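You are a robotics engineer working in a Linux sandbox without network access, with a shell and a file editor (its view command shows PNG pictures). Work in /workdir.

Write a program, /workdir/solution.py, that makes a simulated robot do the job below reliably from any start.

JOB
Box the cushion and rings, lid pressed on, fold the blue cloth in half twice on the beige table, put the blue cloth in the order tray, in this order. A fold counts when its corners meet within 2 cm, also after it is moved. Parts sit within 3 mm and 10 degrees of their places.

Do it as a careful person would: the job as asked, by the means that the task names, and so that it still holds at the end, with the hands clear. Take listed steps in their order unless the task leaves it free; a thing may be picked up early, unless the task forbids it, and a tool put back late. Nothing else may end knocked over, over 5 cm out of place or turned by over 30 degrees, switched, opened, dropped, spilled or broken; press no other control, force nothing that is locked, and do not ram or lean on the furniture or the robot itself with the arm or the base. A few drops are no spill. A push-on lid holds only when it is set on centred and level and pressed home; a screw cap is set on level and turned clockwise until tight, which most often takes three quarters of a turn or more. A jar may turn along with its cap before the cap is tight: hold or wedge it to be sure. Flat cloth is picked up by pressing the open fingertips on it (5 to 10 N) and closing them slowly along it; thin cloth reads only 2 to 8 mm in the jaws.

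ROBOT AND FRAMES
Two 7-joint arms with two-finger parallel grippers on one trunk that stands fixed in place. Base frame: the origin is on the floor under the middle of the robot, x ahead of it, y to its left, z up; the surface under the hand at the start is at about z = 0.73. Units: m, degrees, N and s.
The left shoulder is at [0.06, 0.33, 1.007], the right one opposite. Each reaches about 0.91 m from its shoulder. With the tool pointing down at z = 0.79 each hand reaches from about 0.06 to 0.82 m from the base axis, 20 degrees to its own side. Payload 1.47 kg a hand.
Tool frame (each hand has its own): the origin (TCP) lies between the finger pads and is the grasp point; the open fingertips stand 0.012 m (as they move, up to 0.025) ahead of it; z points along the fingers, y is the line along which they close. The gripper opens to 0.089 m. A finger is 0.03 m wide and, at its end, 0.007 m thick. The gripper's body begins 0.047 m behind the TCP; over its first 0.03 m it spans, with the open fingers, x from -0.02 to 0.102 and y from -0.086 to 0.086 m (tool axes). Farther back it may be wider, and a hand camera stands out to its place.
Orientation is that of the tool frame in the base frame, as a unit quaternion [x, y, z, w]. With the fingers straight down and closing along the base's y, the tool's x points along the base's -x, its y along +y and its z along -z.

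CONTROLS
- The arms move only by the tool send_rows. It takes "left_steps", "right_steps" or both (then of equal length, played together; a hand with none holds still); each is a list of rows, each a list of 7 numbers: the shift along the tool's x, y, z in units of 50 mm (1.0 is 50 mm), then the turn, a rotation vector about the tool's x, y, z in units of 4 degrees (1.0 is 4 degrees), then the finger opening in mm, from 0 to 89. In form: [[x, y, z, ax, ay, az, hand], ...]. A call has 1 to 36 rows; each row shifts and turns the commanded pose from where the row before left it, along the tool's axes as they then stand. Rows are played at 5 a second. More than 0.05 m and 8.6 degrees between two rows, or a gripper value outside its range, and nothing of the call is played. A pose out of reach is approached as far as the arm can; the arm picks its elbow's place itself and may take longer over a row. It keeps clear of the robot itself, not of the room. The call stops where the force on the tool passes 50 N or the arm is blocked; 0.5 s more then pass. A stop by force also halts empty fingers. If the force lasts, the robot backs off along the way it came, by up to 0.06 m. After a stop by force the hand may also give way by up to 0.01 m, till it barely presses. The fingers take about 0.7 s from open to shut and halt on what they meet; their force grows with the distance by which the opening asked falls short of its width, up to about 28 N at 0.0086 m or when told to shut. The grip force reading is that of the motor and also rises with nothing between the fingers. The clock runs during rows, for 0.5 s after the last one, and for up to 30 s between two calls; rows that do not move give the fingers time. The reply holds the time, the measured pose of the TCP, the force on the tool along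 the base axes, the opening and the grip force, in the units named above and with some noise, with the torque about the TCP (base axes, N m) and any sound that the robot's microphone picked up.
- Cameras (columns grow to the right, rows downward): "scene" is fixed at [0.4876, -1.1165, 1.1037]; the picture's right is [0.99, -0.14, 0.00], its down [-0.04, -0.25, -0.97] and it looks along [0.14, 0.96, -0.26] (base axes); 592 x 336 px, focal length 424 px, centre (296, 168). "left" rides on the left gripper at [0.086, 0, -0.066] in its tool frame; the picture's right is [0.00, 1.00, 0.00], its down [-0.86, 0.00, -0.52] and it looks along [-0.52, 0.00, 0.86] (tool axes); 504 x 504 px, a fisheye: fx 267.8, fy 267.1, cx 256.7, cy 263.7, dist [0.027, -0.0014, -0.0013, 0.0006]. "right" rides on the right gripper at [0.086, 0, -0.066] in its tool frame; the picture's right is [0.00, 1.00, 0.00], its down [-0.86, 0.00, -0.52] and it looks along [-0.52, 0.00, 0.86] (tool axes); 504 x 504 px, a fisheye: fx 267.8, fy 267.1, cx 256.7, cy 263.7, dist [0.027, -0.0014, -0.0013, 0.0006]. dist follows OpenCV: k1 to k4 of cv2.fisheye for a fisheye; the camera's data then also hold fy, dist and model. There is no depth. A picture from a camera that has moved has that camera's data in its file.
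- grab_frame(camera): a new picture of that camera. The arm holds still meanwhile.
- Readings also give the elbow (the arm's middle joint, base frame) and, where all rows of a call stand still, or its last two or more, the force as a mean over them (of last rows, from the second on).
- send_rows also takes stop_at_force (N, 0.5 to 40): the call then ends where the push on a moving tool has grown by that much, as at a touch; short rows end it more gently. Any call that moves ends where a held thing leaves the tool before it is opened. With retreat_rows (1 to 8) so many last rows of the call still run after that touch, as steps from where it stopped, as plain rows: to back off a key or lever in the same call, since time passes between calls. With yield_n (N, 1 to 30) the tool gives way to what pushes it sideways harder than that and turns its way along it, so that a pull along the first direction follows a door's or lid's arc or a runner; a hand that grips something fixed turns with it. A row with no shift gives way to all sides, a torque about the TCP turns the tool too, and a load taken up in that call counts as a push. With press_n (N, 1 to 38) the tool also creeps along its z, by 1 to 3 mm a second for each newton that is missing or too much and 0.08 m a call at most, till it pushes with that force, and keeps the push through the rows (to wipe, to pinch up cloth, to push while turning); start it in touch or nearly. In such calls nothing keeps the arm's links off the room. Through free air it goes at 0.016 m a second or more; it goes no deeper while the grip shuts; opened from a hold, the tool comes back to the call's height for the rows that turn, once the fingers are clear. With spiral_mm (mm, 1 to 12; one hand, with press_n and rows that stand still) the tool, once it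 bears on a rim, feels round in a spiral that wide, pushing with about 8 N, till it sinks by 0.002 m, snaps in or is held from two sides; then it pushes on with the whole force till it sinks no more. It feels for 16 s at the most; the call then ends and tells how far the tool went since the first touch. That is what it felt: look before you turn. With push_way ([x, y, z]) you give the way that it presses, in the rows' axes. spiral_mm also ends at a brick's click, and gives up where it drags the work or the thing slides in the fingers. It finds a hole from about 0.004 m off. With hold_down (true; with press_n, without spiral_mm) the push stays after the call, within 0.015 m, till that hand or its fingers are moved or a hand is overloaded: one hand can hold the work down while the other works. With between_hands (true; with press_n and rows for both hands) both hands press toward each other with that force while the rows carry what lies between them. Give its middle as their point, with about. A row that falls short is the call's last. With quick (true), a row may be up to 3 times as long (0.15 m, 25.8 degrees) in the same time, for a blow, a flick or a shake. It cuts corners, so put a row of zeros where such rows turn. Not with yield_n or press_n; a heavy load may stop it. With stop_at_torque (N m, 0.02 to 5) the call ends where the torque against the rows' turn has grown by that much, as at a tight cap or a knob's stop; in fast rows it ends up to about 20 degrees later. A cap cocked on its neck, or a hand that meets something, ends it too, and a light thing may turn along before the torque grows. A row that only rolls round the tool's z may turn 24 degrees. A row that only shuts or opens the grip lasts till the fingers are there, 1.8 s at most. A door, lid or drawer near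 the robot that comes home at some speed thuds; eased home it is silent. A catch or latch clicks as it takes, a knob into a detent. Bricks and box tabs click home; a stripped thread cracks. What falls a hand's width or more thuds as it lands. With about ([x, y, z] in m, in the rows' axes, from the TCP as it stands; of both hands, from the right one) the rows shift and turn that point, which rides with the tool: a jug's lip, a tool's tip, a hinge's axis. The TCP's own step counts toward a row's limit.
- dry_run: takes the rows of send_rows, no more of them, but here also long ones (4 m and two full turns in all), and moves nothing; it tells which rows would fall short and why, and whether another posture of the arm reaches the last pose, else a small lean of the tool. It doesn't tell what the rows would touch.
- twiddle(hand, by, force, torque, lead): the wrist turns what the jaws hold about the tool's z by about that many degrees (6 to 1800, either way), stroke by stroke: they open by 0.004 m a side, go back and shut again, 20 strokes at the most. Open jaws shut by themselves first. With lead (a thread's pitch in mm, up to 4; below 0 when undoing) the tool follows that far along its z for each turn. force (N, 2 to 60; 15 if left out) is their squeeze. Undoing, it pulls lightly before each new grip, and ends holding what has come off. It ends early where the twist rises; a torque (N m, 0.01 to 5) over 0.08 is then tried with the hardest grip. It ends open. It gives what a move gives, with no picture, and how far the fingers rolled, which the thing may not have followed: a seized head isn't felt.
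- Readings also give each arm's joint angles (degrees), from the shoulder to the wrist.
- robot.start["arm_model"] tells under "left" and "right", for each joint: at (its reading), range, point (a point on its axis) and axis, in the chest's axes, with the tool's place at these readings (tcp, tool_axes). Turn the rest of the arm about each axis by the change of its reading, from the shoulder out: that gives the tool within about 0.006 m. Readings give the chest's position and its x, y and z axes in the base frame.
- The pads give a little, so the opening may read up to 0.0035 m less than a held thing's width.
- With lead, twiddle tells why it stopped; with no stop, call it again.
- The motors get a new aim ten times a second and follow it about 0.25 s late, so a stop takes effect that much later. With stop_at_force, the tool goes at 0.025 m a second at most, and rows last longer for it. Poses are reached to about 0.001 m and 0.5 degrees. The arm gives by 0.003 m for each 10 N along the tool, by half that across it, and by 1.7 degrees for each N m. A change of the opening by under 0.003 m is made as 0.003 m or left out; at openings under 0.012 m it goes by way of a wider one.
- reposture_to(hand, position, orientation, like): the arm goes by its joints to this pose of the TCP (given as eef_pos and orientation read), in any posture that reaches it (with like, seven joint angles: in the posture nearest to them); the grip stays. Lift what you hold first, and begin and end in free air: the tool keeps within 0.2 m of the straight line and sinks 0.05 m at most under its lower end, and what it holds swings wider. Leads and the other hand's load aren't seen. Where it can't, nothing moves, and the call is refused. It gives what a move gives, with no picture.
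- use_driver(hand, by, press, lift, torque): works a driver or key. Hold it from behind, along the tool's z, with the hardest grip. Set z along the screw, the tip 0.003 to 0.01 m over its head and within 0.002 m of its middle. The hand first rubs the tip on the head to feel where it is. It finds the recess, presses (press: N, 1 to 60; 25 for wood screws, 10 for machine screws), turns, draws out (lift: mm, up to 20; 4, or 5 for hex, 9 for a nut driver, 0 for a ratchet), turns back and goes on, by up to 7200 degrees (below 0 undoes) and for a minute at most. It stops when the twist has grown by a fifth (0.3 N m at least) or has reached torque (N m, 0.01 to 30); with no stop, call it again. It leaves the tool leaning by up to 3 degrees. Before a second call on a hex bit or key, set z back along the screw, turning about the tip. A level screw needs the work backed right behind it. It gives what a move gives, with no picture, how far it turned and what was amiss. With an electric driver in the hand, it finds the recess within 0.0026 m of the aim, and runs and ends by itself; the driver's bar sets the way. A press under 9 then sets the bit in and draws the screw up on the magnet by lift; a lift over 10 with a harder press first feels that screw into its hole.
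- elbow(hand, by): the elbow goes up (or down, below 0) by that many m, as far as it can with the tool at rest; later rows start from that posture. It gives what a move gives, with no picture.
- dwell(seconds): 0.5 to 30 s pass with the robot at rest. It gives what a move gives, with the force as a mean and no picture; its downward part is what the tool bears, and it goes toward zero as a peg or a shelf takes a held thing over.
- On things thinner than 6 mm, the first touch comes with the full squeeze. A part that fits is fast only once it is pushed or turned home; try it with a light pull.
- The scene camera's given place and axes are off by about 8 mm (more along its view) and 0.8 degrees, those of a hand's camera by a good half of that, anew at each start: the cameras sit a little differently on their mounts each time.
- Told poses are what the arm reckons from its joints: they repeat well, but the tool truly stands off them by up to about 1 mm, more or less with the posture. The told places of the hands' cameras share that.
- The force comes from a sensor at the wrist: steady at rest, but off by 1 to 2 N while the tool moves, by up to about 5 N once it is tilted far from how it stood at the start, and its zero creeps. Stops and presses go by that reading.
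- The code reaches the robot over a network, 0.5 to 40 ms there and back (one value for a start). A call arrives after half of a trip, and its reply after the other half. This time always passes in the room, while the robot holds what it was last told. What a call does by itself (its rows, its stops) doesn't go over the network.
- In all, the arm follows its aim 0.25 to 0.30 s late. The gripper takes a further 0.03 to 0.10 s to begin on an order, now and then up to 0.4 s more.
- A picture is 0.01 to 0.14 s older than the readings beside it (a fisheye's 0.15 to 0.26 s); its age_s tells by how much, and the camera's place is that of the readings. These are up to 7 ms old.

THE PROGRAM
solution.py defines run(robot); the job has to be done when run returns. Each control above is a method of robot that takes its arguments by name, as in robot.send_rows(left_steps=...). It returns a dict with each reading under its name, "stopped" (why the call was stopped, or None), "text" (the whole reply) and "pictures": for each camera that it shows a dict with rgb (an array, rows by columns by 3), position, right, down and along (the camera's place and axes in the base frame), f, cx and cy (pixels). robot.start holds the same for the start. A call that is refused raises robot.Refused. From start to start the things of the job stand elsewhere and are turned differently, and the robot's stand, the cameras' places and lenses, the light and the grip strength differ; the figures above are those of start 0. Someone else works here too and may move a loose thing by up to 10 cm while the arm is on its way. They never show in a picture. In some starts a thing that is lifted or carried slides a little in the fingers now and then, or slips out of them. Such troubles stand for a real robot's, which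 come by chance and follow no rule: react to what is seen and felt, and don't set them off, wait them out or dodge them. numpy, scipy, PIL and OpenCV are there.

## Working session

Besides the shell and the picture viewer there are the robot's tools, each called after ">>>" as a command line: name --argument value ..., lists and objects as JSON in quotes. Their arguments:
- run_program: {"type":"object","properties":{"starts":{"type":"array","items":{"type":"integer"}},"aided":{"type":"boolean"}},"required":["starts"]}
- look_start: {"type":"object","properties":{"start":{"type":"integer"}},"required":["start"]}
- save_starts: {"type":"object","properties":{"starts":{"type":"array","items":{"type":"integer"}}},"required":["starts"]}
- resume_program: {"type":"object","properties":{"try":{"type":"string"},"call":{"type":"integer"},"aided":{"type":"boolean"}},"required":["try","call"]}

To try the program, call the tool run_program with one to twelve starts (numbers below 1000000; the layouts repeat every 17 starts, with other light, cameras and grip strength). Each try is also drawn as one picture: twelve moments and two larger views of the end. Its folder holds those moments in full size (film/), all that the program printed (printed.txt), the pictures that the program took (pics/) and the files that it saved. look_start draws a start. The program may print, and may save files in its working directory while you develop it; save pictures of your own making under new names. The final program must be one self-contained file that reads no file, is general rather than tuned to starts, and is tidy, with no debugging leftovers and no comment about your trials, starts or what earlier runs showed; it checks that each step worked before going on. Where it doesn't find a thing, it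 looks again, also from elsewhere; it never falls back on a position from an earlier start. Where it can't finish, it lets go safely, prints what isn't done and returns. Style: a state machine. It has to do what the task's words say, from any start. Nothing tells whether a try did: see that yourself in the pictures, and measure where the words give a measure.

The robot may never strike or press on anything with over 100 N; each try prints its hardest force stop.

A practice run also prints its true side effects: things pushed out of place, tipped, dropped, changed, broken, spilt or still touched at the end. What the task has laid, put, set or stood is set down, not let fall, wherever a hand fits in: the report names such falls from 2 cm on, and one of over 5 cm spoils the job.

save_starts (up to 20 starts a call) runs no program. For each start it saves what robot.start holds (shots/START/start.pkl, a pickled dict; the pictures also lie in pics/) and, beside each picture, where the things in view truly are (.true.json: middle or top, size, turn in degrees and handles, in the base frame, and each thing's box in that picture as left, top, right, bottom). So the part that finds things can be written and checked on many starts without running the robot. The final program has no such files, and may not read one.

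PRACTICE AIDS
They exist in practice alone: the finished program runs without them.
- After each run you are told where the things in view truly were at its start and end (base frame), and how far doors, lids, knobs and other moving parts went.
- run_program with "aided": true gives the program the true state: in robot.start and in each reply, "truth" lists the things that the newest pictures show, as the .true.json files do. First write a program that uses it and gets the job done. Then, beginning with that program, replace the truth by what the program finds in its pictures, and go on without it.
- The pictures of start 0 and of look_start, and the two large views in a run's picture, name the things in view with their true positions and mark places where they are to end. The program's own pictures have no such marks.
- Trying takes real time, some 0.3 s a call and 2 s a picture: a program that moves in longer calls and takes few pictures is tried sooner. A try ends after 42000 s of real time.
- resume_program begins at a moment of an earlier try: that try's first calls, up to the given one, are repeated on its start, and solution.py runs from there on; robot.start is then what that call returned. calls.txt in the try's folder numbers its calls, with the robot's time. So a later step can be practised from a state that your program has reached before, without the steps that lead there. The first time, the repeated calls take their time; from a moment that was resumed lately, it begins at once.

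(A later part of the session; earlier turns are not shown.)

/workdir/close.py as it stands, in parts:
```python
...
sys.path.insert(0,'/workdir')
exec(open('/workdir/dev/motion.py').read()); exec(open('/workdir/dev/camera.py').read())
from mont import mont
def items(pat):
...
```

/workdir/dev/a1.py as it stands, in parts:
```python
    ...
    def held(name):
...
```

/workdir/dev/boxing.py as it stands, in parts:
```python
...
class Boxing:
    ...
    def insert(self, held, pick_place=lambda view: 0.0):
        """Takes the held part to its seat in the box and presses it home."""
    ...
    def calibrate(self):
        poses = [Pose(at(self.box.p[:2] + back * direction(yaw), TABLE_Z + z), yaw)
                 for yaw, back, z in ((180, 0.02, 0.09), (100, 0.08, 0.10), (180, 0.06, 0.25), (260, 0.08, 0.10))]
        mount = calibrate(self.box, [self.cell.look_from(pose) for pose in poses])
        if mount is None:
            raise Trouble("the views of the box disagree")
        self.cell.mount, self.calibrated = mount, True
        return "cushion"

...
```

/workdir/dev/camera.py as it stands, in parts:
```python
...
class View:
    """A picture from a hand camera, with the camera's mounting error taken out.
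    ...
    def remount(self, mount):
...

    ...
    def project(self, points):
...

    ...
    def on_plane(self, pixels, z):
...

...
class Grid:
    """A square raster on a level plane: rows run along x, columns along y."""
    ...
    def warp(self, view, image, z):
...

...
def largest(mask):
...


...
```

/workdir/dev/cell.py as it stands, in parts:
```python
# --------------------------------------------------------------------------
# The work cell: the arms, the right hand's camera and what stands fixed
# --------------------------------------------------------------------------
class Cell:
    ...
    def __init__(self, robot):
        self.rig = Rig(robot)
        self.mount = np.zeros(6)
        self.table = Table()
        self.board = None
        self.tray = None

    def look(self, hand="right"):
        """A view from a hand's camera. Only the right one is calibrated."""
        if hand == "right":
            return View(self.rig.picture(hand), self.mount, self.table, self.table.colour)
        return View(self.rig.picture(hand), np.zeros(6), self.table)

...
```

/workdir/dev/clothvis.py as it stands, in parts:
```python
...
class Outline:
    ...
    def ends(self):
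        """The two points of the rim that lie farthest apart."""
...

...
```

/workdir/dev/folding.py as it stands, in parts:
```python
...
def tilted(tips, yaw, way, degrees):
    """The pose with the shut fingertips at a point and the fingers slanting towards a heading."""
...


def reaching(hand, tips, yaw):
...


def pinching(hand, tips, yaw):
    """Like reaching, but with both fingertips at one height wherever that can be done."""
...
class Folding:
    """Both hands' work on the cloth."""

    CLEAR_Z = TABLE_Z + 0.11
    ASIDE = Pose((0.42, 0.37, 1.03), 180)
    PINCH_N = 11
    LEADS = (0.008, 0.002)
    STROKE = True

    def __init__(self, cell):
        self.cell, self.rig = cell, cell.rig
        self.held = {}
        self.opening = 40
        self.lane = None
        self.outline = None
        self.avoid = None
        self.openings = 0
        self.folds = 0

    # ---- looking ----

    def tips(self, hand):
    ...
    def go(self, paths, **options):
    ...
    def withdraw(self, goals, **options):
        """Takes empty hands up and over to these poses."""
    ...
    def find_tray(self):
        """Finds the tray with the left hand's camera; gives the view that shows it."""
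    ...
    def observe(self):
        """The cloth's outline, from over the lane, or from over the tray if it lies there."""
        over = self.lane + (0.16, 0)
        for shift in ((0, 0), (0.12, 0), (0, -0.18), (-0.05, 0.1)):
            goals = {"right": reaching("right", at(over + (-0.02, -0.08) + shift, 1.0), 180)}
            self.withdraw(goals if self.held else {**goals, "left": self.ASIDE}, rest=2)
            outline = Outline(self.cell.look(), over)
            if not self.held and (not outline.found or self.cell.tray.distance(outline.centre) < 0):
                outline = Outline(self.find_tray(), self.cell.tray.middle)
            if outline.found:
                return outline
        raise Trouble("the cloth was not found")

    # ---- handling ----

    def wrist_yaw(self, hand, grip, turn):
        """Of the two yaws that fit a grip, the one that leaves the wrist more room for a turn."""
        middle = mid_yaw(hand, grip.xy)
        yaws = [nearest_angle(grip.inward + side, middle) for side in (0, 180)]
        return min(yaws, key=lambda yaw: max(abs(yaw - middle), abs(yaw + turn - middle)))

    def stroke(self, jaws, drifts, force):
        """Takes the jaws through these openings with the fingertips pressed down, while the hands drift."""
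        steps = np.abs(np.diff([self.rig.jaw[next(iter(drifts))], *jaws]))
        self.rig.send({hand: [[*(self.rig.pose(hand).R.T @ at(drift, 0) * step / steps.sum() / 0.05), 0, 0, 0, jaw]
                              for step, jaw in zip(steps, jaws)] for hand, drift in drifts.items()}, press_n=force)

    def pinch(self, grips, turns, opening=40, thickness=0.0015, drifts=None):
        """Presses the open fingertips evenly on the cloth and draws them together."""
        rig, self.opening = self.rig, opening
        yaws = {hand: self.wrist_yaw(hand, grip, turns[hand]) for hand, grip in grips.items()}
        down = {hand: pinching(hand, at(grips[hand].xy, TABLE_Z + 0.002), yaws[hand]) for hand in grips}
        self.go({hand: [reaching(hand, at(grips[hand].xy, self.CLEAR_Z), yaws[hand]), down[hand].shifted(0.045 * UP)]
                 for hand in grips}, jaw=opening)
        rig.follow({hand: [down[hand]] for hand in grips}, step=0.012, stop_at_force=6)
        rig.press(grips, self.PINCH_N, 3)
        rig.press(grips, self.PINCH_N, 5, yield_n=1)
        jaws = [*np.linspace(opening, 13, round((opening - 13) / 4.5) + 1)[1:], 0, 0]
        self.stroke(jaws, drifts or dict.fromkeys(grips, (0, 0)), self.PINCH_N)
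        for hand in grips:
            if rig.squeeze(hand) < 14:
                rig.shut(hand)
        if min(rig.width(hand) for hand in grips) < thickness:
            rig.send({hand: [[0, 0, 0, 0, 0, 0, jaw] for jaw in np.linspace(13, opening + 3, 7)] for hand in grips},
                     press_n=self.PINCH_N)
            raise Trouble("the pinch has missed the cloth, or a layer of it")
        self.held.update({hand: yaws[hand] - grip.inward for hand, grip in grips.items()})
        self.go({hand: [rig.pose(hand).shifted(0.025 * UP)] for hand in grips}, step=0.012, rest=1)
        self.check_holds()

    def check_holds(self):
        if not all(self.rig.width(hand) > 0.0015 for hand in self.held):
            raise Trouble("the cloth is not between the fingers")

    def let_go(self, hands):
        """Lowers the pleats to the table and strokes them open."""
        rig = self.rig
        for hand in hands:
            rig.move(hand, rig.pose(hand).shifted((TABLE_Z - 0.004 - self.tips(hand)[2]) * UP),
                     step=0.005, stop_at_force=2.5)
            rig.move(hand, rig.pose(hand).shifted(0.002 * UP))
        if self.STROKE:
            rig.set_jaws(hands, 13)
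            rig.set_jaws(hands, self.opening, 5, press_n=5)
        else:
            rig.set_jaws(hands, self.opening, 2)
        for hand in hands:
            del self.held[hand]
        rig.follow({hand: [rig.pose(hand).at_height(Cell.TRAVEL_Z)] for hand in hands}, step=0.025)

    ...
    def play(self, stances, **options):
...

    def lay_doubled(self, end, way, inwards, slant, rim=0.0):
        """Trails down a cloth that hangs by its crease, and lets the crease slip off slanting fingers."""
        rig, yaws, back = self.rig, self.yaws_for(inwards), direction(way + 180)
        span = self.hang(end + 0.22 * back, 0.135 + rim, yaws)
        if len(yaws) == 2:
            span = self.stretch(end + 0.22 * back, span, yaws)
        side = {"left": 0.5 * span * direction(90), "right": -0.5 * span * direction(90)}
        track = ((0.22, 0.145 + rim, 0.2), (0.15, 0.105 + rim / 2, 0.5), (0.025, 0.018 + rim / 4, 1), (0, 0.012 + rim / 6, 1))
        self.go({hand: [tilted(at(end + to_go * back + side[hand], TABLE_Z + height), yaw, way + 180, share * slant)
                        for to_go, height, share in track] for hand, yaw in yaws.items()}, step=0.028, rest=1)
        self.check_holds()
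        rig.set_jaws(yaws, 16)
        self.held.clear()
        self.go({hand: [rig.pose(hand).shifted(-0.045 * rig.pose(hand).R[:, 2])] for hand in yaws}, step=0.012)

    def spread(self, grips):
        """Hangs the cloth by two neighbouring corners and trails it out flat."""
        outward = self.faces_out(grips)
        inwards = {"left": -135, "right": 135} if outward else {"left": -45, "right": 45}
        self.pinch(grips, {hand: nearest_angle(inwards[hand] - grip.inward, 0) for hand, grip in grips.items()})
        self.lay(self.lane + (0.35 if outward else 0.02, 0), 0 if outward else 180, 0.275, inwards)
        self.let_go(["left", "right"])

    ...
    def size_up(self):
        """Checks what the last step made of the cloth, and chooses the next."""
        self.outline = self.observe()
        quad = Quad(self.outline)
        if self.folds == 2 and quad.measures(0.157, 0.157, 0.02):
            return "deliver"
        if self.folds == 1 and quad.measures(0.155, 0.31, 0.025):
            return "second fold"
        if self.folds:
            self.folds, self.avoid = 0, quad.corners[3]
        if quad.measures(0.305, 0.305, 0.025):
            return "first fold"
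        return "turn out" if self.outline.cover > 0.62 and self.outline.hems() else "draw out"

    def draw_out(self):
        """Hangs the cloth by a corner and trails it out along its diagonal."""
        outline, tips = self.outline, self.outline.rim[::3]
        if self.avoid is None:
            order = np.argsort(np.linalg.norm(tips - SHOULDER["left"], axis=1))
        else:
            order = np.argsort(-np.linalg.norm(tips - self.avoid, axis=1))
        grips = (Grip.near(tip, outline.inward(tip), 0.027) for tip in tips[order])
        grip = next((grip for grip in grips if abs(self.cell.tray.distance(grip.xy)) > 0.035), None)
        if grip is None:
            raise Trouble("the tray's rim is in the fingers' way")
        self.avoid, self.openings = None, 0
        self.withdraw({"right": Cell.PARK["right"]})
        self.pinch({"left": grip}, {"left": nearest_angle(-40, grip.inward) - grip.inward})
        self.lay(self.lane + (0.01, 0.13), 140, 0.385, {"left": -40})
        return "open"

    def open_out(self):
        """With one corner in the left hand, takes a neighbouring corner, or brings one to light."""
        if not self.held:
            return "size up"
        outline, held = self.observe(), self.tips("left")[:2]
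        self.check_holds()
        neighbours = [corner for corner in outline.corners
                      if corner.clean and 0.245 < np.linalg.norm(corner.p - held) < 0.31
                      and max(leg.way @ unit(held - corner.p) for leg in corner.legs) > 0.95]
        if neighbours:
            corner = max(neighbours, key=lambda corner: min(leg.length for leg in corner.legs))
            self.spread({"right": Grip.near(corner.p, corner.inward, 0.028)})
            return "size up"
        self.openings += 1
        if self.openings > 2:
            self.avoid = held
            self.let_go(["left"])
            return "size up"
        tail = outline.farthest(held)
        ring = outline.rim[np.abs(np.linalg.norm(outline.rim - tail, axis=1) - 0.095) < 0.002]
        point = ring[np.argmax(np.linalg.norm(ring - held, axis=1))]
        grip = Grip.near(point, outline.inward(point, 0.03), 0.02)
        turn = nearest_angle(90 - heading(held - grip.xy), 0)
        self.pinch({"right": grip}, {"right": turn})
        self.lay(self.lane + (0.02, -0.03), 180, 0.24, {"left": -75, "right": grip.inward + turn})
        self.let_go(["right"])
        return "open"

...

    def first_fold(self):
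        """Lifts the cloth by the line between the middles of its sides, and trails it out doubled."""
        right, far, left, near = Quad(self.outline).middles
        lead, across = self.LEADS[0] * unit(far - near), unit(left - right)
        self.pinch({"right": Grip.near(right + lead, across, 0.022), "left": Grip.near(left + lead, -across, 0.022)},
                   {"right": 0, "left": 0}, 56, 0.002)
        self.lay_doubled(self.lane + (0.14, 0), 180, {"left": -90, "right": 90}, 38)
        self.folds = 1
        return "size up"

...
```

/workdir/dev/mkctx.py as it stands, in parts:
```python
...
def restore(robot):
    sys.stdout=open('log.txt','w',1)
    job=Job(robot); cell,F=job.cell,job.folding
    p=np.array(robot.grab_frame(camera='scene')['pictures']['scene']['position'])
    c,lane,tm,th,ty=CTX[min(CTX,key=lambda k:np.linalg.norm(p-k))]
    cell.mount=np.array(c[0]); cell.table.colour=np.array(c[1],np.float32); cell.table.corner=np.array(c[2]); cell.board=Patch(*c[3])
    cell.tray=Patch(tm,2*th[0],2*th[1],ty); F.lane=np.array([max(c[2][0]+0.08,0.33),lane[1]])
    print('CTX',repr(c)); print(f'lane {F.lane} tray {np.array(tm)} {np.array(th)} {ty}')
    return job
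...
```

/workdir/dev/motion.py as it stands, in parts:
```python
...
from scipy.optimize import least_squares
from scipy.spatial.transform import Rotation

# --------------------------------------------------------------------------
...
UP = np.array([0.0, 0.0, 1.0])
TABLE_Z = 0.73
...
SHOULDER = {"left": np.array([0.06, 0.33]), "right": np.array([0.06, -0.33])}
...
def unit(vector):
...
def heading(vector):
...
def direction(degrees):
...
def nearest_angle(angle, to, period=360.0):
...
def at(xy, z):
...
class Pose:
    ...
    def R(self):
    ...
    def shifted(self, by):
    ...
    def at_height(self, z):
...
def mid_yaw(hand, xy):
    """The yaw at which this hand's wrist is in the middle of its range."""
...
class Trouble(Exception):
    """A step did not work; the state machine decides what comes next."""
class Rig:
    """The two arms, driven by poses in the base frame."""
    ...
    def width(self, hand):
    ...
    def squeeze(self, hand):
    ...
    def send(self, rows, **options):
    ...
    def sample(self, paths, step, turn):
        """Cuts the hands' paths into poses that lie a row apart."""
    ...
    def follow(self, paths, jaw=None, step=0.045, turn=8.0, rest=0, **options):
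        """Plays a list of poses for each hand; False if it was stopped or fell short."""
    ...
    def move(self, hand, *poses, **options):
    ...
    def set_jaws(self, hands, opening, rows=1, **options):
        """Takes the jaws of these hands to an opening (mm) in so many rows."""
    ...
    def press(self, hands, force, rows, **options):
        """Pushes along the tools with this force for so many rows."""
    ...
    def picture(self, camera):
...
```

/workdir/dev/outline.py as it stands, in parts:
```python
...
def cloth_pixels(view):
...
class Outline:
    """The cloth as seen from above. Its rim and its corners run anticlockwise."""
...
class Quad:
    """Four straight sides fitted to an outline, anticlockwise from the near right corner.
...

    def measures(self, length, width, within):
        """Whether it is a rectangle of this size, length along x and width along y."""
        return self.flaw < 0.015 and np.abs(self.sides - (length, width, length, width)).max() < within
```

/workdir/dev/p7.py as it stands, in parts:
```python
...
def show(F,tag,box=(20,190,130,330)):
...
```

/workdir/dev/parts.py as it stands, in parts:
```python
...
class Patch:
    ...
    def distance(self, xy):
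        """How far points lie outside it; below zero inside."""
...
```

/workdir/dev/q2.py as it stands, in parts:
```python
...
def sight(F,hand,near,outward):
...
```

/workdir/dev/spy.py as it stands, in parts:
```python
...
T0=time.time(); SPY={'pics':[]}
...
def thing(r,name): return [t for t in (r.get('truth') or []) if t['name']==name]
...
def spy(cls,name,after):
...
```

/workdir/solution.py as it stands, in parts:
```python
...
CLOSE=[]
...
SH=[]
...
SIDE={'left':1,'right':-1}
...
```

```bash
cd /workdir && python3 - <<'EOF'
import re
def sub(f,a,b,n=1):
    s=open(f).read(); assert a in s,(f,a); open(f,'w').write(s.replace(a,b) if n==0 else s.replace(a,b,n))
sub('dev/cell.py','self.mount = np.zeros(6)','self.mounts = {hand: np.zeros(6) for hand in SHOULDER}')
sub('dev/cell.py','''        """A view from a hand's camera. Only the right one is calibrated."""
        if hand == "right":
            return View(self.rig.picture(hand), self.mount, self.table, self.table.colour)
        return View(self.rig.picture(hand), np.zeros(6), self.table)''','''        """A view from a hand's camera. The table's colour is known as the right one shows it."""
        return View(self.rig.picture(hand), self.mounts[hand], self.table,
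                    self.table.colour if hand == "right" else None)''')
sub('dev/cell.py',"the arms, the right hand's camera and","the arms, their cameras and")
sub('dev/boxing.py','self.cell.mount, self.calibrated','self.cell.mounts["right"], self.calibrated')
for f in ('dev/spy.py','dev/spyc.py','dev/mkctx.py'): sub(f,'cell.mount',"cell.mounts['right']" if f!='dev/spy.py' else 'cell.mounts["right"]',0)
sub('dev/motion.py','from scipy.spatial.transform import Rotation','from scipy.spatial.transform import Rotation\nfrom scipy.stats import theilslopes')
open('dev/outline.py','a').write('''

def close_corner(view, guess, outward, z):
    """Where two edges of the cloth meet near a guess, in a view from close by; None if they do not show."""
    cell, axes = 0.0005, np.array([direction(outward - 45), direction(outward + 45)])
    steps = np.arange(-0.09, 0.05, cell)
    points = guess + steps[:, None, None] * axes[0] + steps[None, :, None] * axes[1]
    mask = view.sample(cloth_pixels(view), view.project(np.insert(points, 2, z, axis=2))) > 0.5
    mask = largest(ndimage.binary_opening(mask, iterations=2))
    cells = np.argwhere(mask)
    tip = cells[np.argmax(cells.sum(1))] if len(cells) else np.zeros(2, int)
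    if tip.min() < 0.04 / cell or tip.max() > len(steps) - 4:
        return None
    slopes, offsets = [], []
    for image, end in ((mask, tip[1]), (mask.T, tip[0])):
        along = np.arange(max(0, end - round(0.055 / cell)), end - round(0.008 / cell))
        edge = len(steps) - 0.5 - np.argmax(image[::-1, along], axis=0)
        slope = theilslopes(edge, along)[0]
        offset = np.median(edge - slope * along)
        if abs(slope) > 0.4 or np.median(np.abs(edge - slope * along - offset)) > 0.002 / cell:
            return None
        slopes.append(slope)
        offsets.append(offset)
    return guess + (steps[0] + cell * np.linalg.solve([[1, -slopes[0]], [-slopes[1], 1]], offsets)) @ axes


def mount_from_point(views, sightings, z):
    """The mounting error that makes a camera's sightings of one point agree."""
    pixels = [view.project(at(xy, z)) for view, xy in zip(views, sightings)]
    doubt = spread(4, 4, 4, 0.5, 0.5, 0.5)

    def misses(trial):
        for view in views:
            view.remount(trial * doubt)
        places = np.array([view.on_plane(pixel, z)[:2] for view, pixel in zip(views, pixels)])
        return np.concatenate([(places - places.mean(0)).ravel() / 0.0007, trial])

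    return least_squares(misses, np.zeros(6)).x * doubt
''')
s=open('dev/folding.py').read()
s=s[:s.index('    def first_fold(self):')]
s=s[:s.index('    def lay_doubled(')]+s[s.index('    def spread(self'):]
s=s.replace('''    LEADS = (0.008, 0.002)
    STROKE = True
''','''    SIDE = {"left": 1, "right": -1}
''').replace("PINCH_N = 11","PINCH_N = 10").replace("        self.folds = 0\n\n    # ---- looking","        self.folds = 0\n        self.calibrated = False\n\n    # ---- looking")
a=s.index('    def pinch(self, grips'); b=s.index('    def check_holds')
s=s[:a]+'''    def pinch(self, places, yaws, opening, sweep=None):
        """Presses the open fingertips evenly on the cloth and draws them together.

        With a heading to sweep along, the finger on that side stays where it is.
        """
        rig, self.opening = self.rig, opening
        down = {hand: pinching(hand, at(xy, TABLE_Z + 0.002), yaws[hand]) for hand, xy in places.items()}
        self.go({hand: [reaching(hand, at(xy, self.CLEAR_Z), yaws[hand]), down[hand].shifted(0.045 * UP)]
                 for hand, xy in places.items()}, jaw=opening)
        rig.follow({hand: [down[hand]] for hand in places}, step=0.012, stop_at_force=6)
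        rig.press(places, self.PINCH_N, 3)
        rig.press(places, self.PINCH_N, 4, yield_n=1)
        drift = np.zeros(2) if sweep is None else opening / 2000 * direction(sweep)
        self.stroke(places, [*np.linspace(opening, 13, round((opening - 13) / 4.5) + 1)[1:], 0, 0], drift, self.PINCH_N)
        self.held.update(dict.fromkeys(places, 0.0))
        self.go({hand: [rig.pose(hand).shifted(0.015 * UP)] for hand in places}, step=0.008, rest=1)
        self.check_holds()

    def take_pleats(self, grips, turns):
        yaws = {hand: self.wrist_yaw(hand, grip, turns[hand]) for hand, grip in grips.items()}
        self.pinch({hand: grip.xy for hand, grip in grips.items()}, yaws, 40)
        self.held.update({hand: yaws[hand] - grip.inward for hand, grip in grips.items()})

'''+s[b:]
s=s.replace("self.pinch(grips, {hand: nearest","self.take_pleats(grips, {hand: nearest").replace('self.pinch({"left": grip}','self.take_pleats({"left": grip}').replace('self.pinch({"right": grip}','self.take_pleats({"right": grip}')
a=s.index('    def stroke(self'); b=s.index('    def pinch(self')
s=s[:a]+'''    def stroke(self, hands, jaws, drift, force):
        """Takes the jaws through these openings with the fingertips pressed down, while the hands drift."""
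        rows = {}
        for hand in hands:
            steps = np.abs(np.diff([self.rig.jaw[hand], *jaws]))
            shift = self.rig.pose(hand).R.T @ at(drift, 0) / steps.sum() / 0.05
            rows[hand] = [[*(step * shift), 0, 0, 0, jaw] for step, jaw in zip(steps, jaws)]
        self.rig.send(rows, press_n=force)

'''+s[b:]
s=s.replace('''        if self.STROKE:
            rig.set_jaws(hands, 13)
            rig.set_jaws(hands, self.opening, 5, press_n=5)
        else:
            rig.set_jaws(hands, self.opening, 2)
''','''        rig.set_jaws(hands, 13)
        rig.set_jaws(hands, self.opening + 12, 6, press_n=5)
''')
s=s.replace('''    # ---- handling ----
''','''    def sight(self, corners, z):
        """Takes each hand's camera over a corner, given as a guess and its outward heading, and finds it."""
        poses = {hand: reaching(hand, at(xy - 0.055 * direction(outward), TABLE_Z + 0.07),
                                nearest_angle(outward + 180, mid_yaw(hand, xy)))
                 for hand, (xy, outward) in corners.items()}
        self.withdraw(poses, jaw=20, rest=2)
        found = {hand: close_corner(self.cell.look(hand), *corners[hand], z) for hand in corners}
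        if any(xy is None for xy in found.values()):
            raise Trouble("a corner of the cloth does not show clearly")
        return found

    def calibrate(self, corner, outward):
        """Finds the left camera's mounting error by looking at a flat corner from all round."""
        views, sightings, z = [], [], TABLE_Z + 0.003
        for yaw, height in ((90, 0.07), (150, 0.13), (210, 0.07), (270, 0.07), (270, 0.13)):
            self.go({"left": [reaching("left", at(corner + 0.05 * direction(yaw), TABLE_Z + height), yaw)]}, jaw=20, rest=2)
            view = self.cell.look("left")
            found = close_corner(view, corner, outward, z)
            if found is not None:
                views.append(view)
                sightings.append(found)
        if len(views) < 4:
            raise Trouble("the left camera could not be calibrated")
        self.cell.mounts["left"], self.calibrated = mount_from_point(views, sightings, z), True

    # ---- handling ----
''')
s+='''    def iron(self, ends, way, yaws):
        """Pins the cloth with one finger while the other strokes its top layer out to an edge."""
        rig = self.rig
        down = {hand: tilted(at(end - 0.079 * direction(way), TABLE_Z + 0.002), yaws[hand], way, 2)
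                for hand, end in ends.items()}
        self.go({hand: [rig.pose(hand).at_height(pose.p[2] + 0.05), pose.shifted(0.05 * UP)]
                 for hand, pose in down.items()}, jaw=13, step=0.03)
        rig.follow({hand: [pose] for hand, pose in down.items()}, step=0.012, stop_at_force=3)
        rig.press(ends, 5, 3)
        self.stroke(ends, np.linspace(13, 89, 11)[1:], 0.038 * direction(way) + 0.01 * direction(way), 5)
        self.go({hand: [rig.pose(hand).shifted(0.05 * UP)] for hand in ends}, step=0.02)

    def fold(self, starts, ends, inset, opening, z):
        """Pinches an edge beside these corners, carries it over on to the opposite corners and strokes it flat."""
        rig, flap = self.rig, opening / 1000 + self.MARGIN
        way = heading(sum(ends[hand] - starts[hand] for hand in starts))
        ahead, inward = direction(way), {hand: direction(way + 90 * self.SIDE[hand]) for hand in starts}
        yaws = {hand: nearest_angle(way + 90 * self.SIDE[hand], mid_yaw(hand, starts[hand])) for hand in starts}
        if len(starts) == 1:
            yaws = {"left": nearest_angle(way + 90, 180, 180)}
        self.pinch({hand: xy + (flap - opening / 2000) * ahead + inset * inward[hand] for hand, xy in starts.items()},
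                   yaws, opening, way)
        taken = {hand: self.tips(hand)[:2] for hand in starts}

        def carry(*track):
            self.play([{hand: reaching(hand, at(xy + share * (ends[hand] - flap * ahead + inset * inward[hand] - xy),
                                                TABLE_Z + height), yaws[hand]) for hand, xy in taken.items()}
                       for share, height in track], step=0.018, rest=2)
            self.check_holds()

        carry((0.12, 0.05), (0.3, 0.09), (0.5, 0.112), (0.72, 0.093))
        for hand in starts:
            seen = close_corner(self.cell.look(hand), ends[hand], way - 45 * self.SIDE[hand], z)
            ends[hand] = ends[hand] if seen is None else seen
        carry((0.9, 0.052), (1, 0.025), (1, z - TABLE_Z + 0.012))
        rig.set_jaws(starts, 13)
        rig.set_jaws(starts, 22, 2)
        self.held.clear()
        for beside in ([inset] if inset > 0.035 else []) + [0.016]:
            self.iron({hand: ends[hand] + beside * inward[hand] for hand in starts}, way, yaws)
        return ends

    MARGIN = 0.003
    INSET2 = 0.06

    def first_fold(self):
        """Folds the far half of the cloth on to the near half."""
        quad, z = Quad(self.outline), TABLE_Z + 0.003
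        if not self.calibrated:
            self.calibrate(*quad.corner(2))
        starts = self.sight({"left": quad.corner(2), "right": quad.corner(1)}, z)
        self.fold(starts, {"left": quad.corners[3], "right": quad.corners[0]}, 0.03, 30, z)
        self.folds = 1
        return "size up"

    def second_fold(self):
        """Folds the left half of the strip on to the right half."""
        quad, z = Quad(self.outline), TABLE_Z + 0.006
        corners = self.sight({"left": quad.corner(3), "right": quad.corner(0)}, z)
        self.withdraw({"right": Cell.PARK["right"]})
        self.fold({"left": corners["left"]}, {"left": corners["right"]}, self.INSET2, 36, z)
        self.folds = 2
        return "size up"

    def deliver(self):
        """Lifts the folded cloth by its four corners, and trails it into the tray along its diagonal."""
        rig, (guess, outward) = self.rig, Quad(self.outline).corner(0)
        corner = self.sight({"right": (guess, outward)}, TABLE_Z + 0.008)["right"]
        self.find_tray()
        tray, place = self.cell.tray, corner - 0.024 * direction(outward)
        yaw = nearest_angle(outward, 225)
        self.pinch({"left": place}, {"left": yaw}, 46)
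        way = nearest_angle(tray.yaw + 45, 135, 90)
        end, back = tray.middle + 0.085 * direction(way), direction(way + 180)
        start = end + 0.26 * back
        self.go({"left": [reaching("left", at(place - 0.03 * direction(outward), TABLE_Z + 0.12), yaw),
                          reaching("left", at((place + start) / 2, TABLE_Z + 0.26), (yaw + way) / 2),
                          reaching("left", at(start, TABLE_Z + 0.26), way)]}, step=0.03, rest=3)
        self.check_holds()
        self.go({"left": [reaching("left", at(end + to_go * back, TABLE_Z + height), way)
                          for to_go, height in ((0.23, 0.21), (0.16, 0.16), (0.02, 0.022), (0, 0.014))]}, step=0.028, rest=1)
        self.let_go(["left"])
        return "inspect"

    def inspect(self):
        self.outline = Outline(self.find_tray(), self.cell.tray.middle)
        if not self.outline.found or self.cell.tray.distance(self.outline.rim).max() > -0.002 \\
                or not Quad(self.outline).measures(0.157, 0.157, 0.02):
            raise Trouble("the cloth does not lie folded in the tray")
        return "done"
'''
open('dev/folding.py','w').write(s)
sub('dev/outline.py','''    def measures(self''','''    def corner(self, k):
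        """A corner and its outward heading."""
        return self.corners[k], heading(sum(unit(self.corners[k] - self.corners[(k + step) % 4]) for step in (1, 3)))

    def measures(self''')
EOF
cat > dev/spyc.py <<'EOF'
TOP={'n':0,'im':None}; SH=[]; LAST={'state':'','ey':0,'order':None}
mm=lambda v:(np.asarray(v)*1000).round().astype(int).tolist()
def cloth_of(r):
    t=thing(r,'blue cloth'); return t[0] if t else None
def truth(rig):
    if not rig.robot.start.get('truth'): return None
    fr=rig.robot.grab_frame(camera='scene'); TOP['scene']=fr['pictures']['scene']['rgb']; t=cloth_of(fr); return np.array(t['own_corners']) if t else None
def tpx(q): return (int((q[1]-TOP['c'][1])*1000+260),int((q[0]-TOP['c'][0])*1000+240))
def tsave(): cv2.imwrite(f"top{TOP['n']:02d}.png",TOP['im'])
def _obs(s,rig,o,*a):
    _,cam,pic=SPY['pics'][-1][:3]
    v=View(pic,s.cell.mounts[cam],s.cell.table)
    TOP['c']=c=s.lane+(0.16,0) if cam=='right' else s.cell.tray.middle; g=Grid(c,0.26,0.001)
    im=g.warp(v,v.rgb,0.732)[20:500,:,::-1].copy(); TOP['im']=im; TOP['n']+=1
    if not o.found: tsave(); return 'not found'
    t=cloth_of(rig.frame); m=f'top{TOP["n"]} cover {o.cover:.2f}'; Q=Quad(o)
    if t:
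        C=np.array(t['own_corners'])
        for i,q in enumerate(C): cv2.circle(im,tpx(q),2,(0,0,255),-1); cv2.putText(im,str(i),(tpx(q)[0]+4,tpx(q)[1]),0,0.6,(0,255,255),2)
        if Q.flaw<0.03: m+=f" true {mm(np.linalg.norm(C-np.roll(C,1,0),axis=1))}"
    if Q.flaw<0.03: m+=f" quad {mm(Q.sides)} flaw {Q.flaw*1000:.0f}"
    cv2.putText(im,f"{TOP['n']} f{s.folds}",(5,20),0,0.8,(0,255,255),2); tsave()
    return m
spy(Folding,'observe',_obs)
REC=[]
def rec(rig,tag,show=True):
    st=LAST['state']
    if st not in ('first_fold','second_fold','deliver'): return
    C=truth(rig)
    if C is None: return
    if tag=='before':
        LAST['C0']=C; o=np.argsort(C[:,0 if st=='first_fold' else 1])
        if st=='first_fold': LAST['pairs']=list(zip(sorted(o[:2],key=lambda i:C[i,1]),sorted(o[2:],key=lambda i:C[i,1])))
        elif st=='second_fold' or not LAST.get('order'):
            r=sorted(o[:2],key=lambda i:C[i,2]); LAST['order']=[r[0],r[1]]+sorted(o[2:],key=lambda i:(i-r[0])%2)
        if st!='first_fold': LAST['pairs']=[(LAST['order'][0],k) for k in LAST['order'][1:]]
    P=LAST['pairs']; m=' '.join(','.join(map(str,mm(C[b]-C[a]))) for a,b in P)
    if st!='deliver': m+=' slid '+' '.join(','.join(map(str,mm((C-LAST['C0'])[a,:2]))) for a in sorted({a for a,b in P}))
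    if st!='first_fold' and (tag in('ironed','let_go') or st=='deliver'): m+=f" XY {mm(max(np.linalg.norm((a-b)[:2]) for a in C for b in C))} 3D {mm(max(np.linalg.norm(a-b) for a in C for b in C))}"
    REC.append(dict(t=rig.reading['time'],state=st,tag=tag,C=C,pairs=P,tips={h:rig.pose(h).p+0.025*rig.pose(h).R[:,2] for h in SHOULDER}))
    if show: print(f"{rig.reading['time']:6.1f}   {st[:6]} {tag:8} {m}")
def _state(n):
    f=getattr(Folding,n)
    def g(self):
        LAST['state']=n; LAST['ey']=0
        try: return f(self)
        finally:
            LAST['state']=''
            if LAST['ey']>self.cell.tray.middle[1]+0.08: print(f"   elbow y up to {LAST['ey']:.3f}")
    setattr(Folding,n,g)
for _n in ('size_up','draw_out','open_out','turn_out','first_fold','second_fold','deliver'):
    if hasattr(Folding,_n): _state(_n)
_snd=Rig.send
def snd(self,rows,**o):
    if LAST['state'].endswith('fold') and all(self.jaw[h]==0 and r[0][6]==13 for h,r in rows.items()): rec(self,'landed')
    r=_snd(self,rows,**o); LAST['ey']=max(LAST['ey'],self.reading['left_elbow'][1]); return r
Rig.send=snd
_pinch=Folding.pinch
def pinch(self,places,yaws,*a,**k):
    for h,xy in places.items():
        d=direction(yaws[h]+90)*0.02; cv2.line(TOP['im'],tpx(xy-d),tpx(xy+d),(0,255,0),2); cv2.putText(TOP['im'],h[0],tpx(xy+0.012),0,0.6,(0,255,0),2)
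    tsave(); rec(self.rig,'before',LAST['state']=='deliver')
    try:
        _pinch(self,places,yaws,*a,**k); rec(self.rig,'pinched',LAST['state']!='first_fold')
    finally: print(f"{self.rig.reading['time']:6.1f} pinch",*[f"{h[0]} {self.rig.width(h)*1000:.1f}mm {self.rig.squeeze(h):.0f}N" for h in places])
Folding.pinch=pinch
_iron=Folding.iron
def iron(self,*a,**k):
    if REC and REC[-1]['tag']=='landed': rec(self.rig,'opened',False)
    _iron(self,*a,**k); rec(self.rig,'ironed')
Folding.iron=iron
_lg=Folding.let_go
def lg(self,*a,**k):
    rec(self.rig,'laid'); _lg(self,*a,**k); rec(self.rig,'let_go')
Folding.let_go=lg
_cc=close_corner; CLOSE=[]
def close_corner(view,guess,outward,z):
    r=_cc(view,guess,outward,z); t,h,pic,T,_=SPY['pics'][-1]; c=cloth_of({'truth':T}); C=np.array(c['own_corners']) if c else None
    CLOSE.append(dict(t=t,hand=h,pic=pic,C=C,guess=guess,outward=outward,z=z,r=r,p=view.p,R=view.R,state=LAST['state']))
    if LAST.get('quiet'): return r
    if r is None: print(f'{t:6.1f} sight {h} none')
    elif C is not None: print(f'{t:6.1f} sight {h}',*[','.join(map(str,mm(r-q[:2]))) for q in C[np.argsort(C[:,2])] if np.linalg.norm(r-q[:2])<0.04])
    return r
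_cal=Folding.calibrate
def cal(self,*a):
    LAST['quiet']=True
    try: _cal(self,*a); m=self.cell.mounts['left']; print('left mount',(m[:3]*1000).round(1),np.degrees(m[3:]).round(2))
    finally: LAST['quiet']=False
Folding.calibrate=cal
def _lane(s,rig,r,*a):
    cell=s.cell; t=[x for x in thing(rig.frame,'order tray')]; T=cell.tray
    print('CTX',repr((cell.mounts['right'].tolist(),cell.table.colour.tolist(),cell.table.corner.tolist(),(cell.board.middle.tolist(),*(2*cell.board.half).tolist(),cell.board.yaw))))
    SPY['picsA']=SPY['pics']; SPY['pics']=SPY['pics'][-1:]
    return f"lane {s.lane.round(3)} tray {T.middle.round(3)} {T.half.round(3)} {T.yaw%90:.1f}"+(f" true {t[0].get('top',t[0].get('centre'))} {t[0]['yaw']%90}" if t else '')
spy(Folding,'find_lane',_lane)
_insp=Folding.inspect
def insp(self):
    try: return _insp(self)
    finally: print(f"{self.rig.reading['time']:6.1f} inspect",_obs(self,self.rig,self.outline),f"in tray {self.cell.tray.distance(self.outline.rim).max():.3f}" if self.outline.found else '')
Folding.inspect=insp
def finish():
    print('END',round(time.time()-T0)); pickle.dump(SPY['pics'],open('spy.pkl','wb')); pickle.dump(REC,open('rec.pkl','wb')); pickle.dump(CLOSE,open('close.pkl','wb')); pickle.dump(SPY.get('picsA',[]),open('spya.pkl','wb')); sys.stdout=sys.__stdout__
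EOF
cat > dev/qlib.py <<'EOF'
def scene(F): truth(F.rig); SH.append(cv2.resize(TOP['scene'][60:210,190:362,::-1],(390,340)))
def cam(F,h=None):
    if h: F.rig.picture(h)
    SH.append(cv2.resize(SPY['pics'][-1][2]['rgb'][110:420,80:435,::-1],(390,340)))
def top(F,half=0.195):
    _,h,pic=SPY['pics'][-1][:3]; v=View(pic,F.cell.mounts[h],F.cell.table); g=Grid(F.outline.centre,half,half/195); SH.append(g.warp(v,v.rgb,0.733)[365:25:-1,::-1,::-1].copy()[:340,:390])
def label(t): cv2.putText(SH[-1],str(t),(5,22),0,0.7,(0,255,255),2)
def sheet():
    while len(SH)%4 or not SH: SH.append(np.zeros((340,390,3),np.uint8))
    cv2.imwrite('sheet.png',np.vstack([np.hstack(SH[i:i+4]) for i in range(0,len(SH),4)]))
EOF
cat > dev/q8.py <<'EOF'
def run(robot):
    job=restore(robot); F=job.folding; rig=F.rig
    try:
        F.outline=F.observe(); q=Quad(F.outline); h='right'
        p=pinching(h,at(q.middles[0]+(0,0.03),TABLE_Z),90); F.withdraw({h:p.shifted(0.04*UP)},jaw=89)
        rig.move(h,p.shifted(-0.012*UP),step=0.012,stop_at_force=3); rig.press([h],4,2); rig.move(h,rig.pose(h).shifted((0.03,-0.025,0)),step=0.008,press_n=4)
        F.outline=F.observe(); top(F); F.first_fold()
        F.outline=F.observe(); top(F); F.second_fold()
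        F.outline=F.observe(); top(F,0.12); F.deliver()
        try: F.inspect()
        finally: top(F,0.15)
    except Trouble as e: print('TROUBLE',e)
    finally: sheet(); finish()
EOF
python3 dev/mkctx.py; ./var.sh 0 qlib.py q8.py
```

```text
17
```

>>> resume_program --try "029_start3" --call 190 --aided true

```text
start 3: the program ran to its end; ended at 480 s after 113 calls; force stops 0; side effects: none; picture: runs/049_start3/film.png
truly, at the start (base frame, m): ring box middle [0.292, -0.216, 0.747], turned 126.0 degrees; ring cushion middle [0.439, -0.122, 0.751], turned -162.0 degrees; copper ring middle [0.392, -0.191, 0.75], turned 118.0 degrees; copper ring middle [0.266, -0.353, 0.741], turned -18.0 degrees; copper ring middle [0.324, -0.357, 0.741], turned 132.0 degrees; ring box lid middle [0.292, -0.05, 0.754], turned -125.0 degrees; blue cloth middle [0.431, 0.129, 0.746], its own corners [[0.494, 0.043, 0.731], [0.43, 0.132, 0.731], [0.338, 0.237, 0.731], [0.498, 0.132, 0.731]], 28% lying open; beige table top [0.596, 0.152, 0.73], turned 90.0 degrees; order tray top [0.382, 0.446, 0.734], turned -100.0 degrees; grey work board middle [0.377, -0.156, 0.737], turned -75.0 degrees
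truly, at the end (base frame, m): ring box middle [0.619, -0.266, 0.738], turned 180.0 degrees; ring box lid middle [0.619, -0.266, 0.762], turned 180.0 degrees; blue cloth middle [0.449, 0.354, 0.75], its own corners [[0.42, 0.244, 0.732], [0.406, 0.24, 0.731], [0.334, 0.525, 0.736], [0.414, 0.259, 0.735]], 38% lying open; beige table top [0.596, 0.152, 0.73], turned 90.0 degrees; order tray top [0.384, 0.448, 0.734], turned -100.0 degrees; order tray middle [0.384, 0.448, 0.744], turned -100.0 degrees; grey work board middle [0.378, -0.157, 0.737], turned -76.0 degrees
```

```bash
cd /workdir && tail -n +3 runs/049_start3/log.txt | cut -c1-200
```

```text
 317.2 observe top1 cover 1.05 true [307, 305, 306, 304] quad [297, 304, 313, 309] flaw 7
 330.9 observe top2 cover 1.02 true [298, 314, 303, 293] quad [293, 313, 310, 289] flaw 13
left mount [-1.6 -3.9 -1. ] [0.17 0.2  0.14]
 345.7 sight left -2,-2
 345.7 sight right -2,2
 357.5 pinch l 2.4mm 25N r 1.9mm 25N
 361.3 sight left 2,-1
 361.3 sight right -5,0
 363.7   first_ landed   32,2,7 56,-7,3 slid -3,6 0,-2
 374.7   first_ ironed   6,-6,2 -6,-13,-7 slid -18,6 -4,-3
 380.0 observe top3 cover 0.55 true [9, 298, 16, 303] quad [155, 319, 159, 309] flaw 14
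 386.0 sight left -2,11 -8,-2
 386.0 sight right 0,-4 -6,2
 405.8   second pinched  6,-6,3 -10,290,4 -12,305,5 slid 0,0
 405.8 pinch l 2.7mm 25N
 409.4 sight left 8,7 2,13
 411.6   second landed   7,-6,4 7,60,18 29,99,14 slid 1,0
 422.8   second ironed   8,-6,5 18,-10,15 32,20,31 slid 2,-5 XY 38 3D 49
 431.8   second ironed   7,-6,3 16,-13,7 20,-6,7 slid 3,-7 XY 21 3D 22
 435.7 observe top4 cover 0.29 true [10, 12, 8, 22] quad [163, 158, 161, 159] flaw 10
 440.0 sight right 3,-13 -4,-7 -13,0 -17,-7
 444.9   delive before   7,-6,3 16,-13,7 20,-6,7 XY 21 3D 22
 461.5   delive pinched  7,-7,4 14,-12,1 13,-4,19 XY 18 3D 23
 461.5 pinch l 2.4mm 25N
 470.2   delive laid     7,-14,-2 -7,-19,-4 -88,268,16 XY 298 3D 299
 477.4   delive let_go   6,-15,-3 -8,-19,-4 -80,266,1 XY 294 3D 294
 479.8 inspect top5 cover 0.39 true [16, 15, 294, 278] quad [181, 157, 198, 276] flaw 15 in tray 0.090
TROUBLE the cloth does not lie folded in the tray
END 367
```

View /workdir/runs/049_start3/sheet.png

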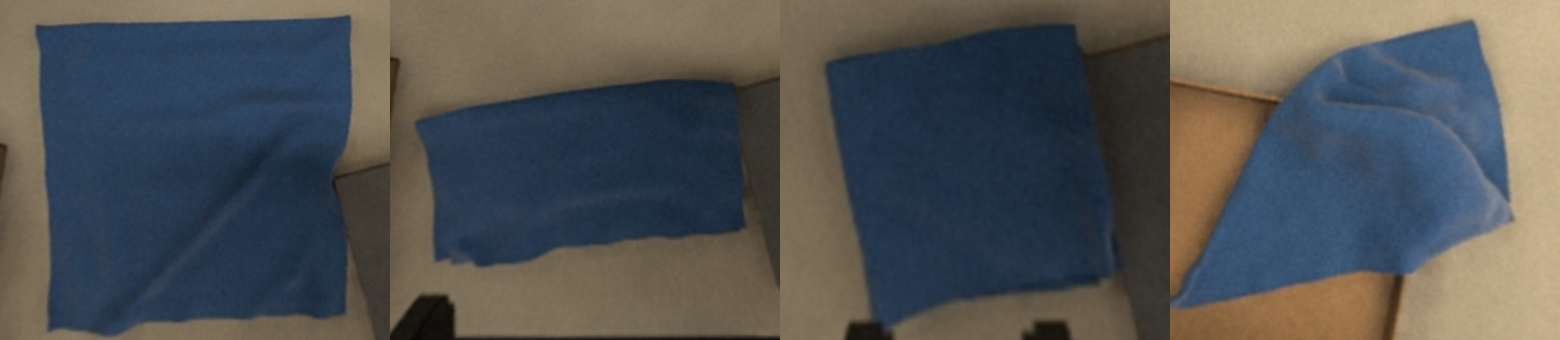

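```bash
cd /workdir; tail -n +4 runs/040_start3/log.txt | cut -c1-170; tail -n +4 runs/041_start3/log.txt | cut -c1-170 | head -20; grep -n "deliver\|find_tray" runs/049_start3/printed.txt | head; awk '$2>435 && $2<447' runs/049_start3/calls.txt | tr '\n' ';'
```

```text
start [[-10, -7, 3], [-5, -16, -1], [6, 21, 2], [10, 2, -4]] z 6 xy 38 max 38 w 0.0157
pinched [[-15, -2, 8], [-4, 1, -9], [7, 2, -3], [11, -1, 5]] z 24 xy 25 max 26 w 0.0065
released [[-12, -8, 4], [-5, -8, -9], [6, 18, 5], [11, -2, 0]] z 13 xy 33 max 33 w 0.0805
later [[-12, -8, 4], [-5, -8, -9], [6, 18, 5], [11, -2, 0]] z 13 xy 33 max 33 w 0.0805
 437.5 shut w 0.0051 F 24.8
regrip [[-15, -3, 2], [-7, 2, -7], [2, 1, -3], [20, 0, 9]] z 15 xy 36 max 36 w 0.0051
 438.8 elbow left [0.2721, 0.305, 1.2141] -> [0.2319, 0.234, 1.2301] tcp [0.53 0.05 0.76]
hang [[-14, -2, 2], [-8, 4, -9], [0, 0, -2], [21, -1, 10]] z 268 xy 35 max 36 w 0.0051
laid [[-13, -1, 2], [-8, -1, -11], [0, 2, -2], [22, 0, 10]] z 22 xy 35 max 36 w 0.0051
free [[-14, -7, 0], [-5, -3, -11], [2, 11, -1], [17, -1, 12]] z 20 xy 31 max 33 w 0.0799
top2 cover 0.25 true [33 15 18 23] diag [24 31] quad [171 160 132 139] flaw 12
END 205
 317.2 observe top1 cover 1.05 true [307 305 306 304] diag [435 430] quad [297 304 313 309] flaw 7
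sighted {'right': [-1, 5, -5], 'left': [-5, -5, -5]}
 322.3 elbow right [0.188, -0.1369, 1.194] -> [0.211, -0.1699, 1.2068] tcp [0.55 0.01 0.79]
 340.5 shut w 0.0027 F 24.8
 341.8 pinch r 2.7>2.7mm 25N  -0.6/0.3 -0.5/0.2 l 2.4>2.4mm 24N  +0.3/-0.1 +0.4/-0.1
 343.1 send {'left hand out of reach, approached as far as the arm can': 'row 4 (row 4: the arm would meet the other arm; short by 0.023 m and 0.0 degrees)', 'right hand 
TROUBLE stopped in row 4 (left hand): the arm was blocked (arm near the other arm); the commanded pose is now the measured one
END 92
277 435.7 s send_rows;278 435.7 s grab_frame;279 440.0 s send_rows;280 440.0 s grab_frame;281 440.8 s send_rows;282 444.9 s send_rows;283 444.9 s grab_frame;284 445.0 s grab_frame;285 446.0 s elbow;
```

```bash
cd /workdir && cat mont.py | head -20; for s in 0 1 4 7 9 10 11 12 13 14 15 16; do echo -n "$s: "; grep -E "^(draw out|open|turn out|first fold|second fold|deliver)" runs/039_start$s/log.txt | sed 's/draw out/D/;s/open/o/;s/turn out/T/;s/first fold/1/;s/second fold/2/;s/deliver/V/' | tr -d '\n'; echo; done; rm -f v/a.png; python3 - <<'EOF'
import cv2,numpy as np
rows=[]
for s in (4,9,11,13,14,16):
    r=[]
    for k in range(1,10):
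        im=cv2.imread(f'runs/039_start{s}/top{k:02d}.png'); im=cv2.resize(cv2.convertScaleAbs(im[20:460,40:480],alpha=1.3),(176,176),interpolation=cv2.INTER_AREA)
        if k==1: cv2.putText(im,str(s),(3,170),0,0.6,(0,255,0),2)
        r.append(im)
    rows.append(np.hstack(r))
cv2.imwrite('v/a.png',np.vstack(rows))
EOF
```

```text
import cv2, numpy as np, sys
def mont(files,out,cols=3,scale=1.0):
    ims=[cv2.imread(f) if isinstance(f,str) else f for f in files]
    h=max(i.shape[0] for i in ims); w=max(i.shape[1] for i in ims)
    rows=(len(ims)+cols-1)//cols
    M=np.zeros((rows*h,cols*w,3),np.uint8)
    for k,i in enumerate(ims):
        M[(k//cols)*h:(k//cols)*h+i.shape[0],(k%cols)*w:(k%cols)*w+i.shape[1]]=i
    if scale!=1: M=cv2.resize(M,None,fx=scale,fy=scale,interpolation=cv2.INTER_AREA if scale<1 else cv2.INTER_CUBIC)
    cv2.imwrite(out,M)
if __name__=='__main__':
    mont(sys.argv[4:],sys.argv[1],int(sys.argv[2]),float(sys.argv[3]))
0: Doo12VDooDoDoooDoooDoooDoooDDooo
1: Dooo12VDoTT1DooDooDoooDooo
4: DooTTTT12VDooTTTTTTTTTTDoo
7: DooT12DoooDooDoooDoooDooo
9: DooTTTTTTTTTTTTTTTT122Doo
10: DooTT12DoooDoDoooDooo
11: DoooTTTT1T12DoooDoDooTTTTTTTT
12: DoooT12VDoDoDooDooDooDooDooo
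13: DoooDoDoooDoooDooDooo
14: DoTTTTTTTTTDooT12DooDoooDDoo
15: DooT12VVDoooDoooDooT12VDooo
16: DooT12VDooDoDoTTTTTTTDooo
```

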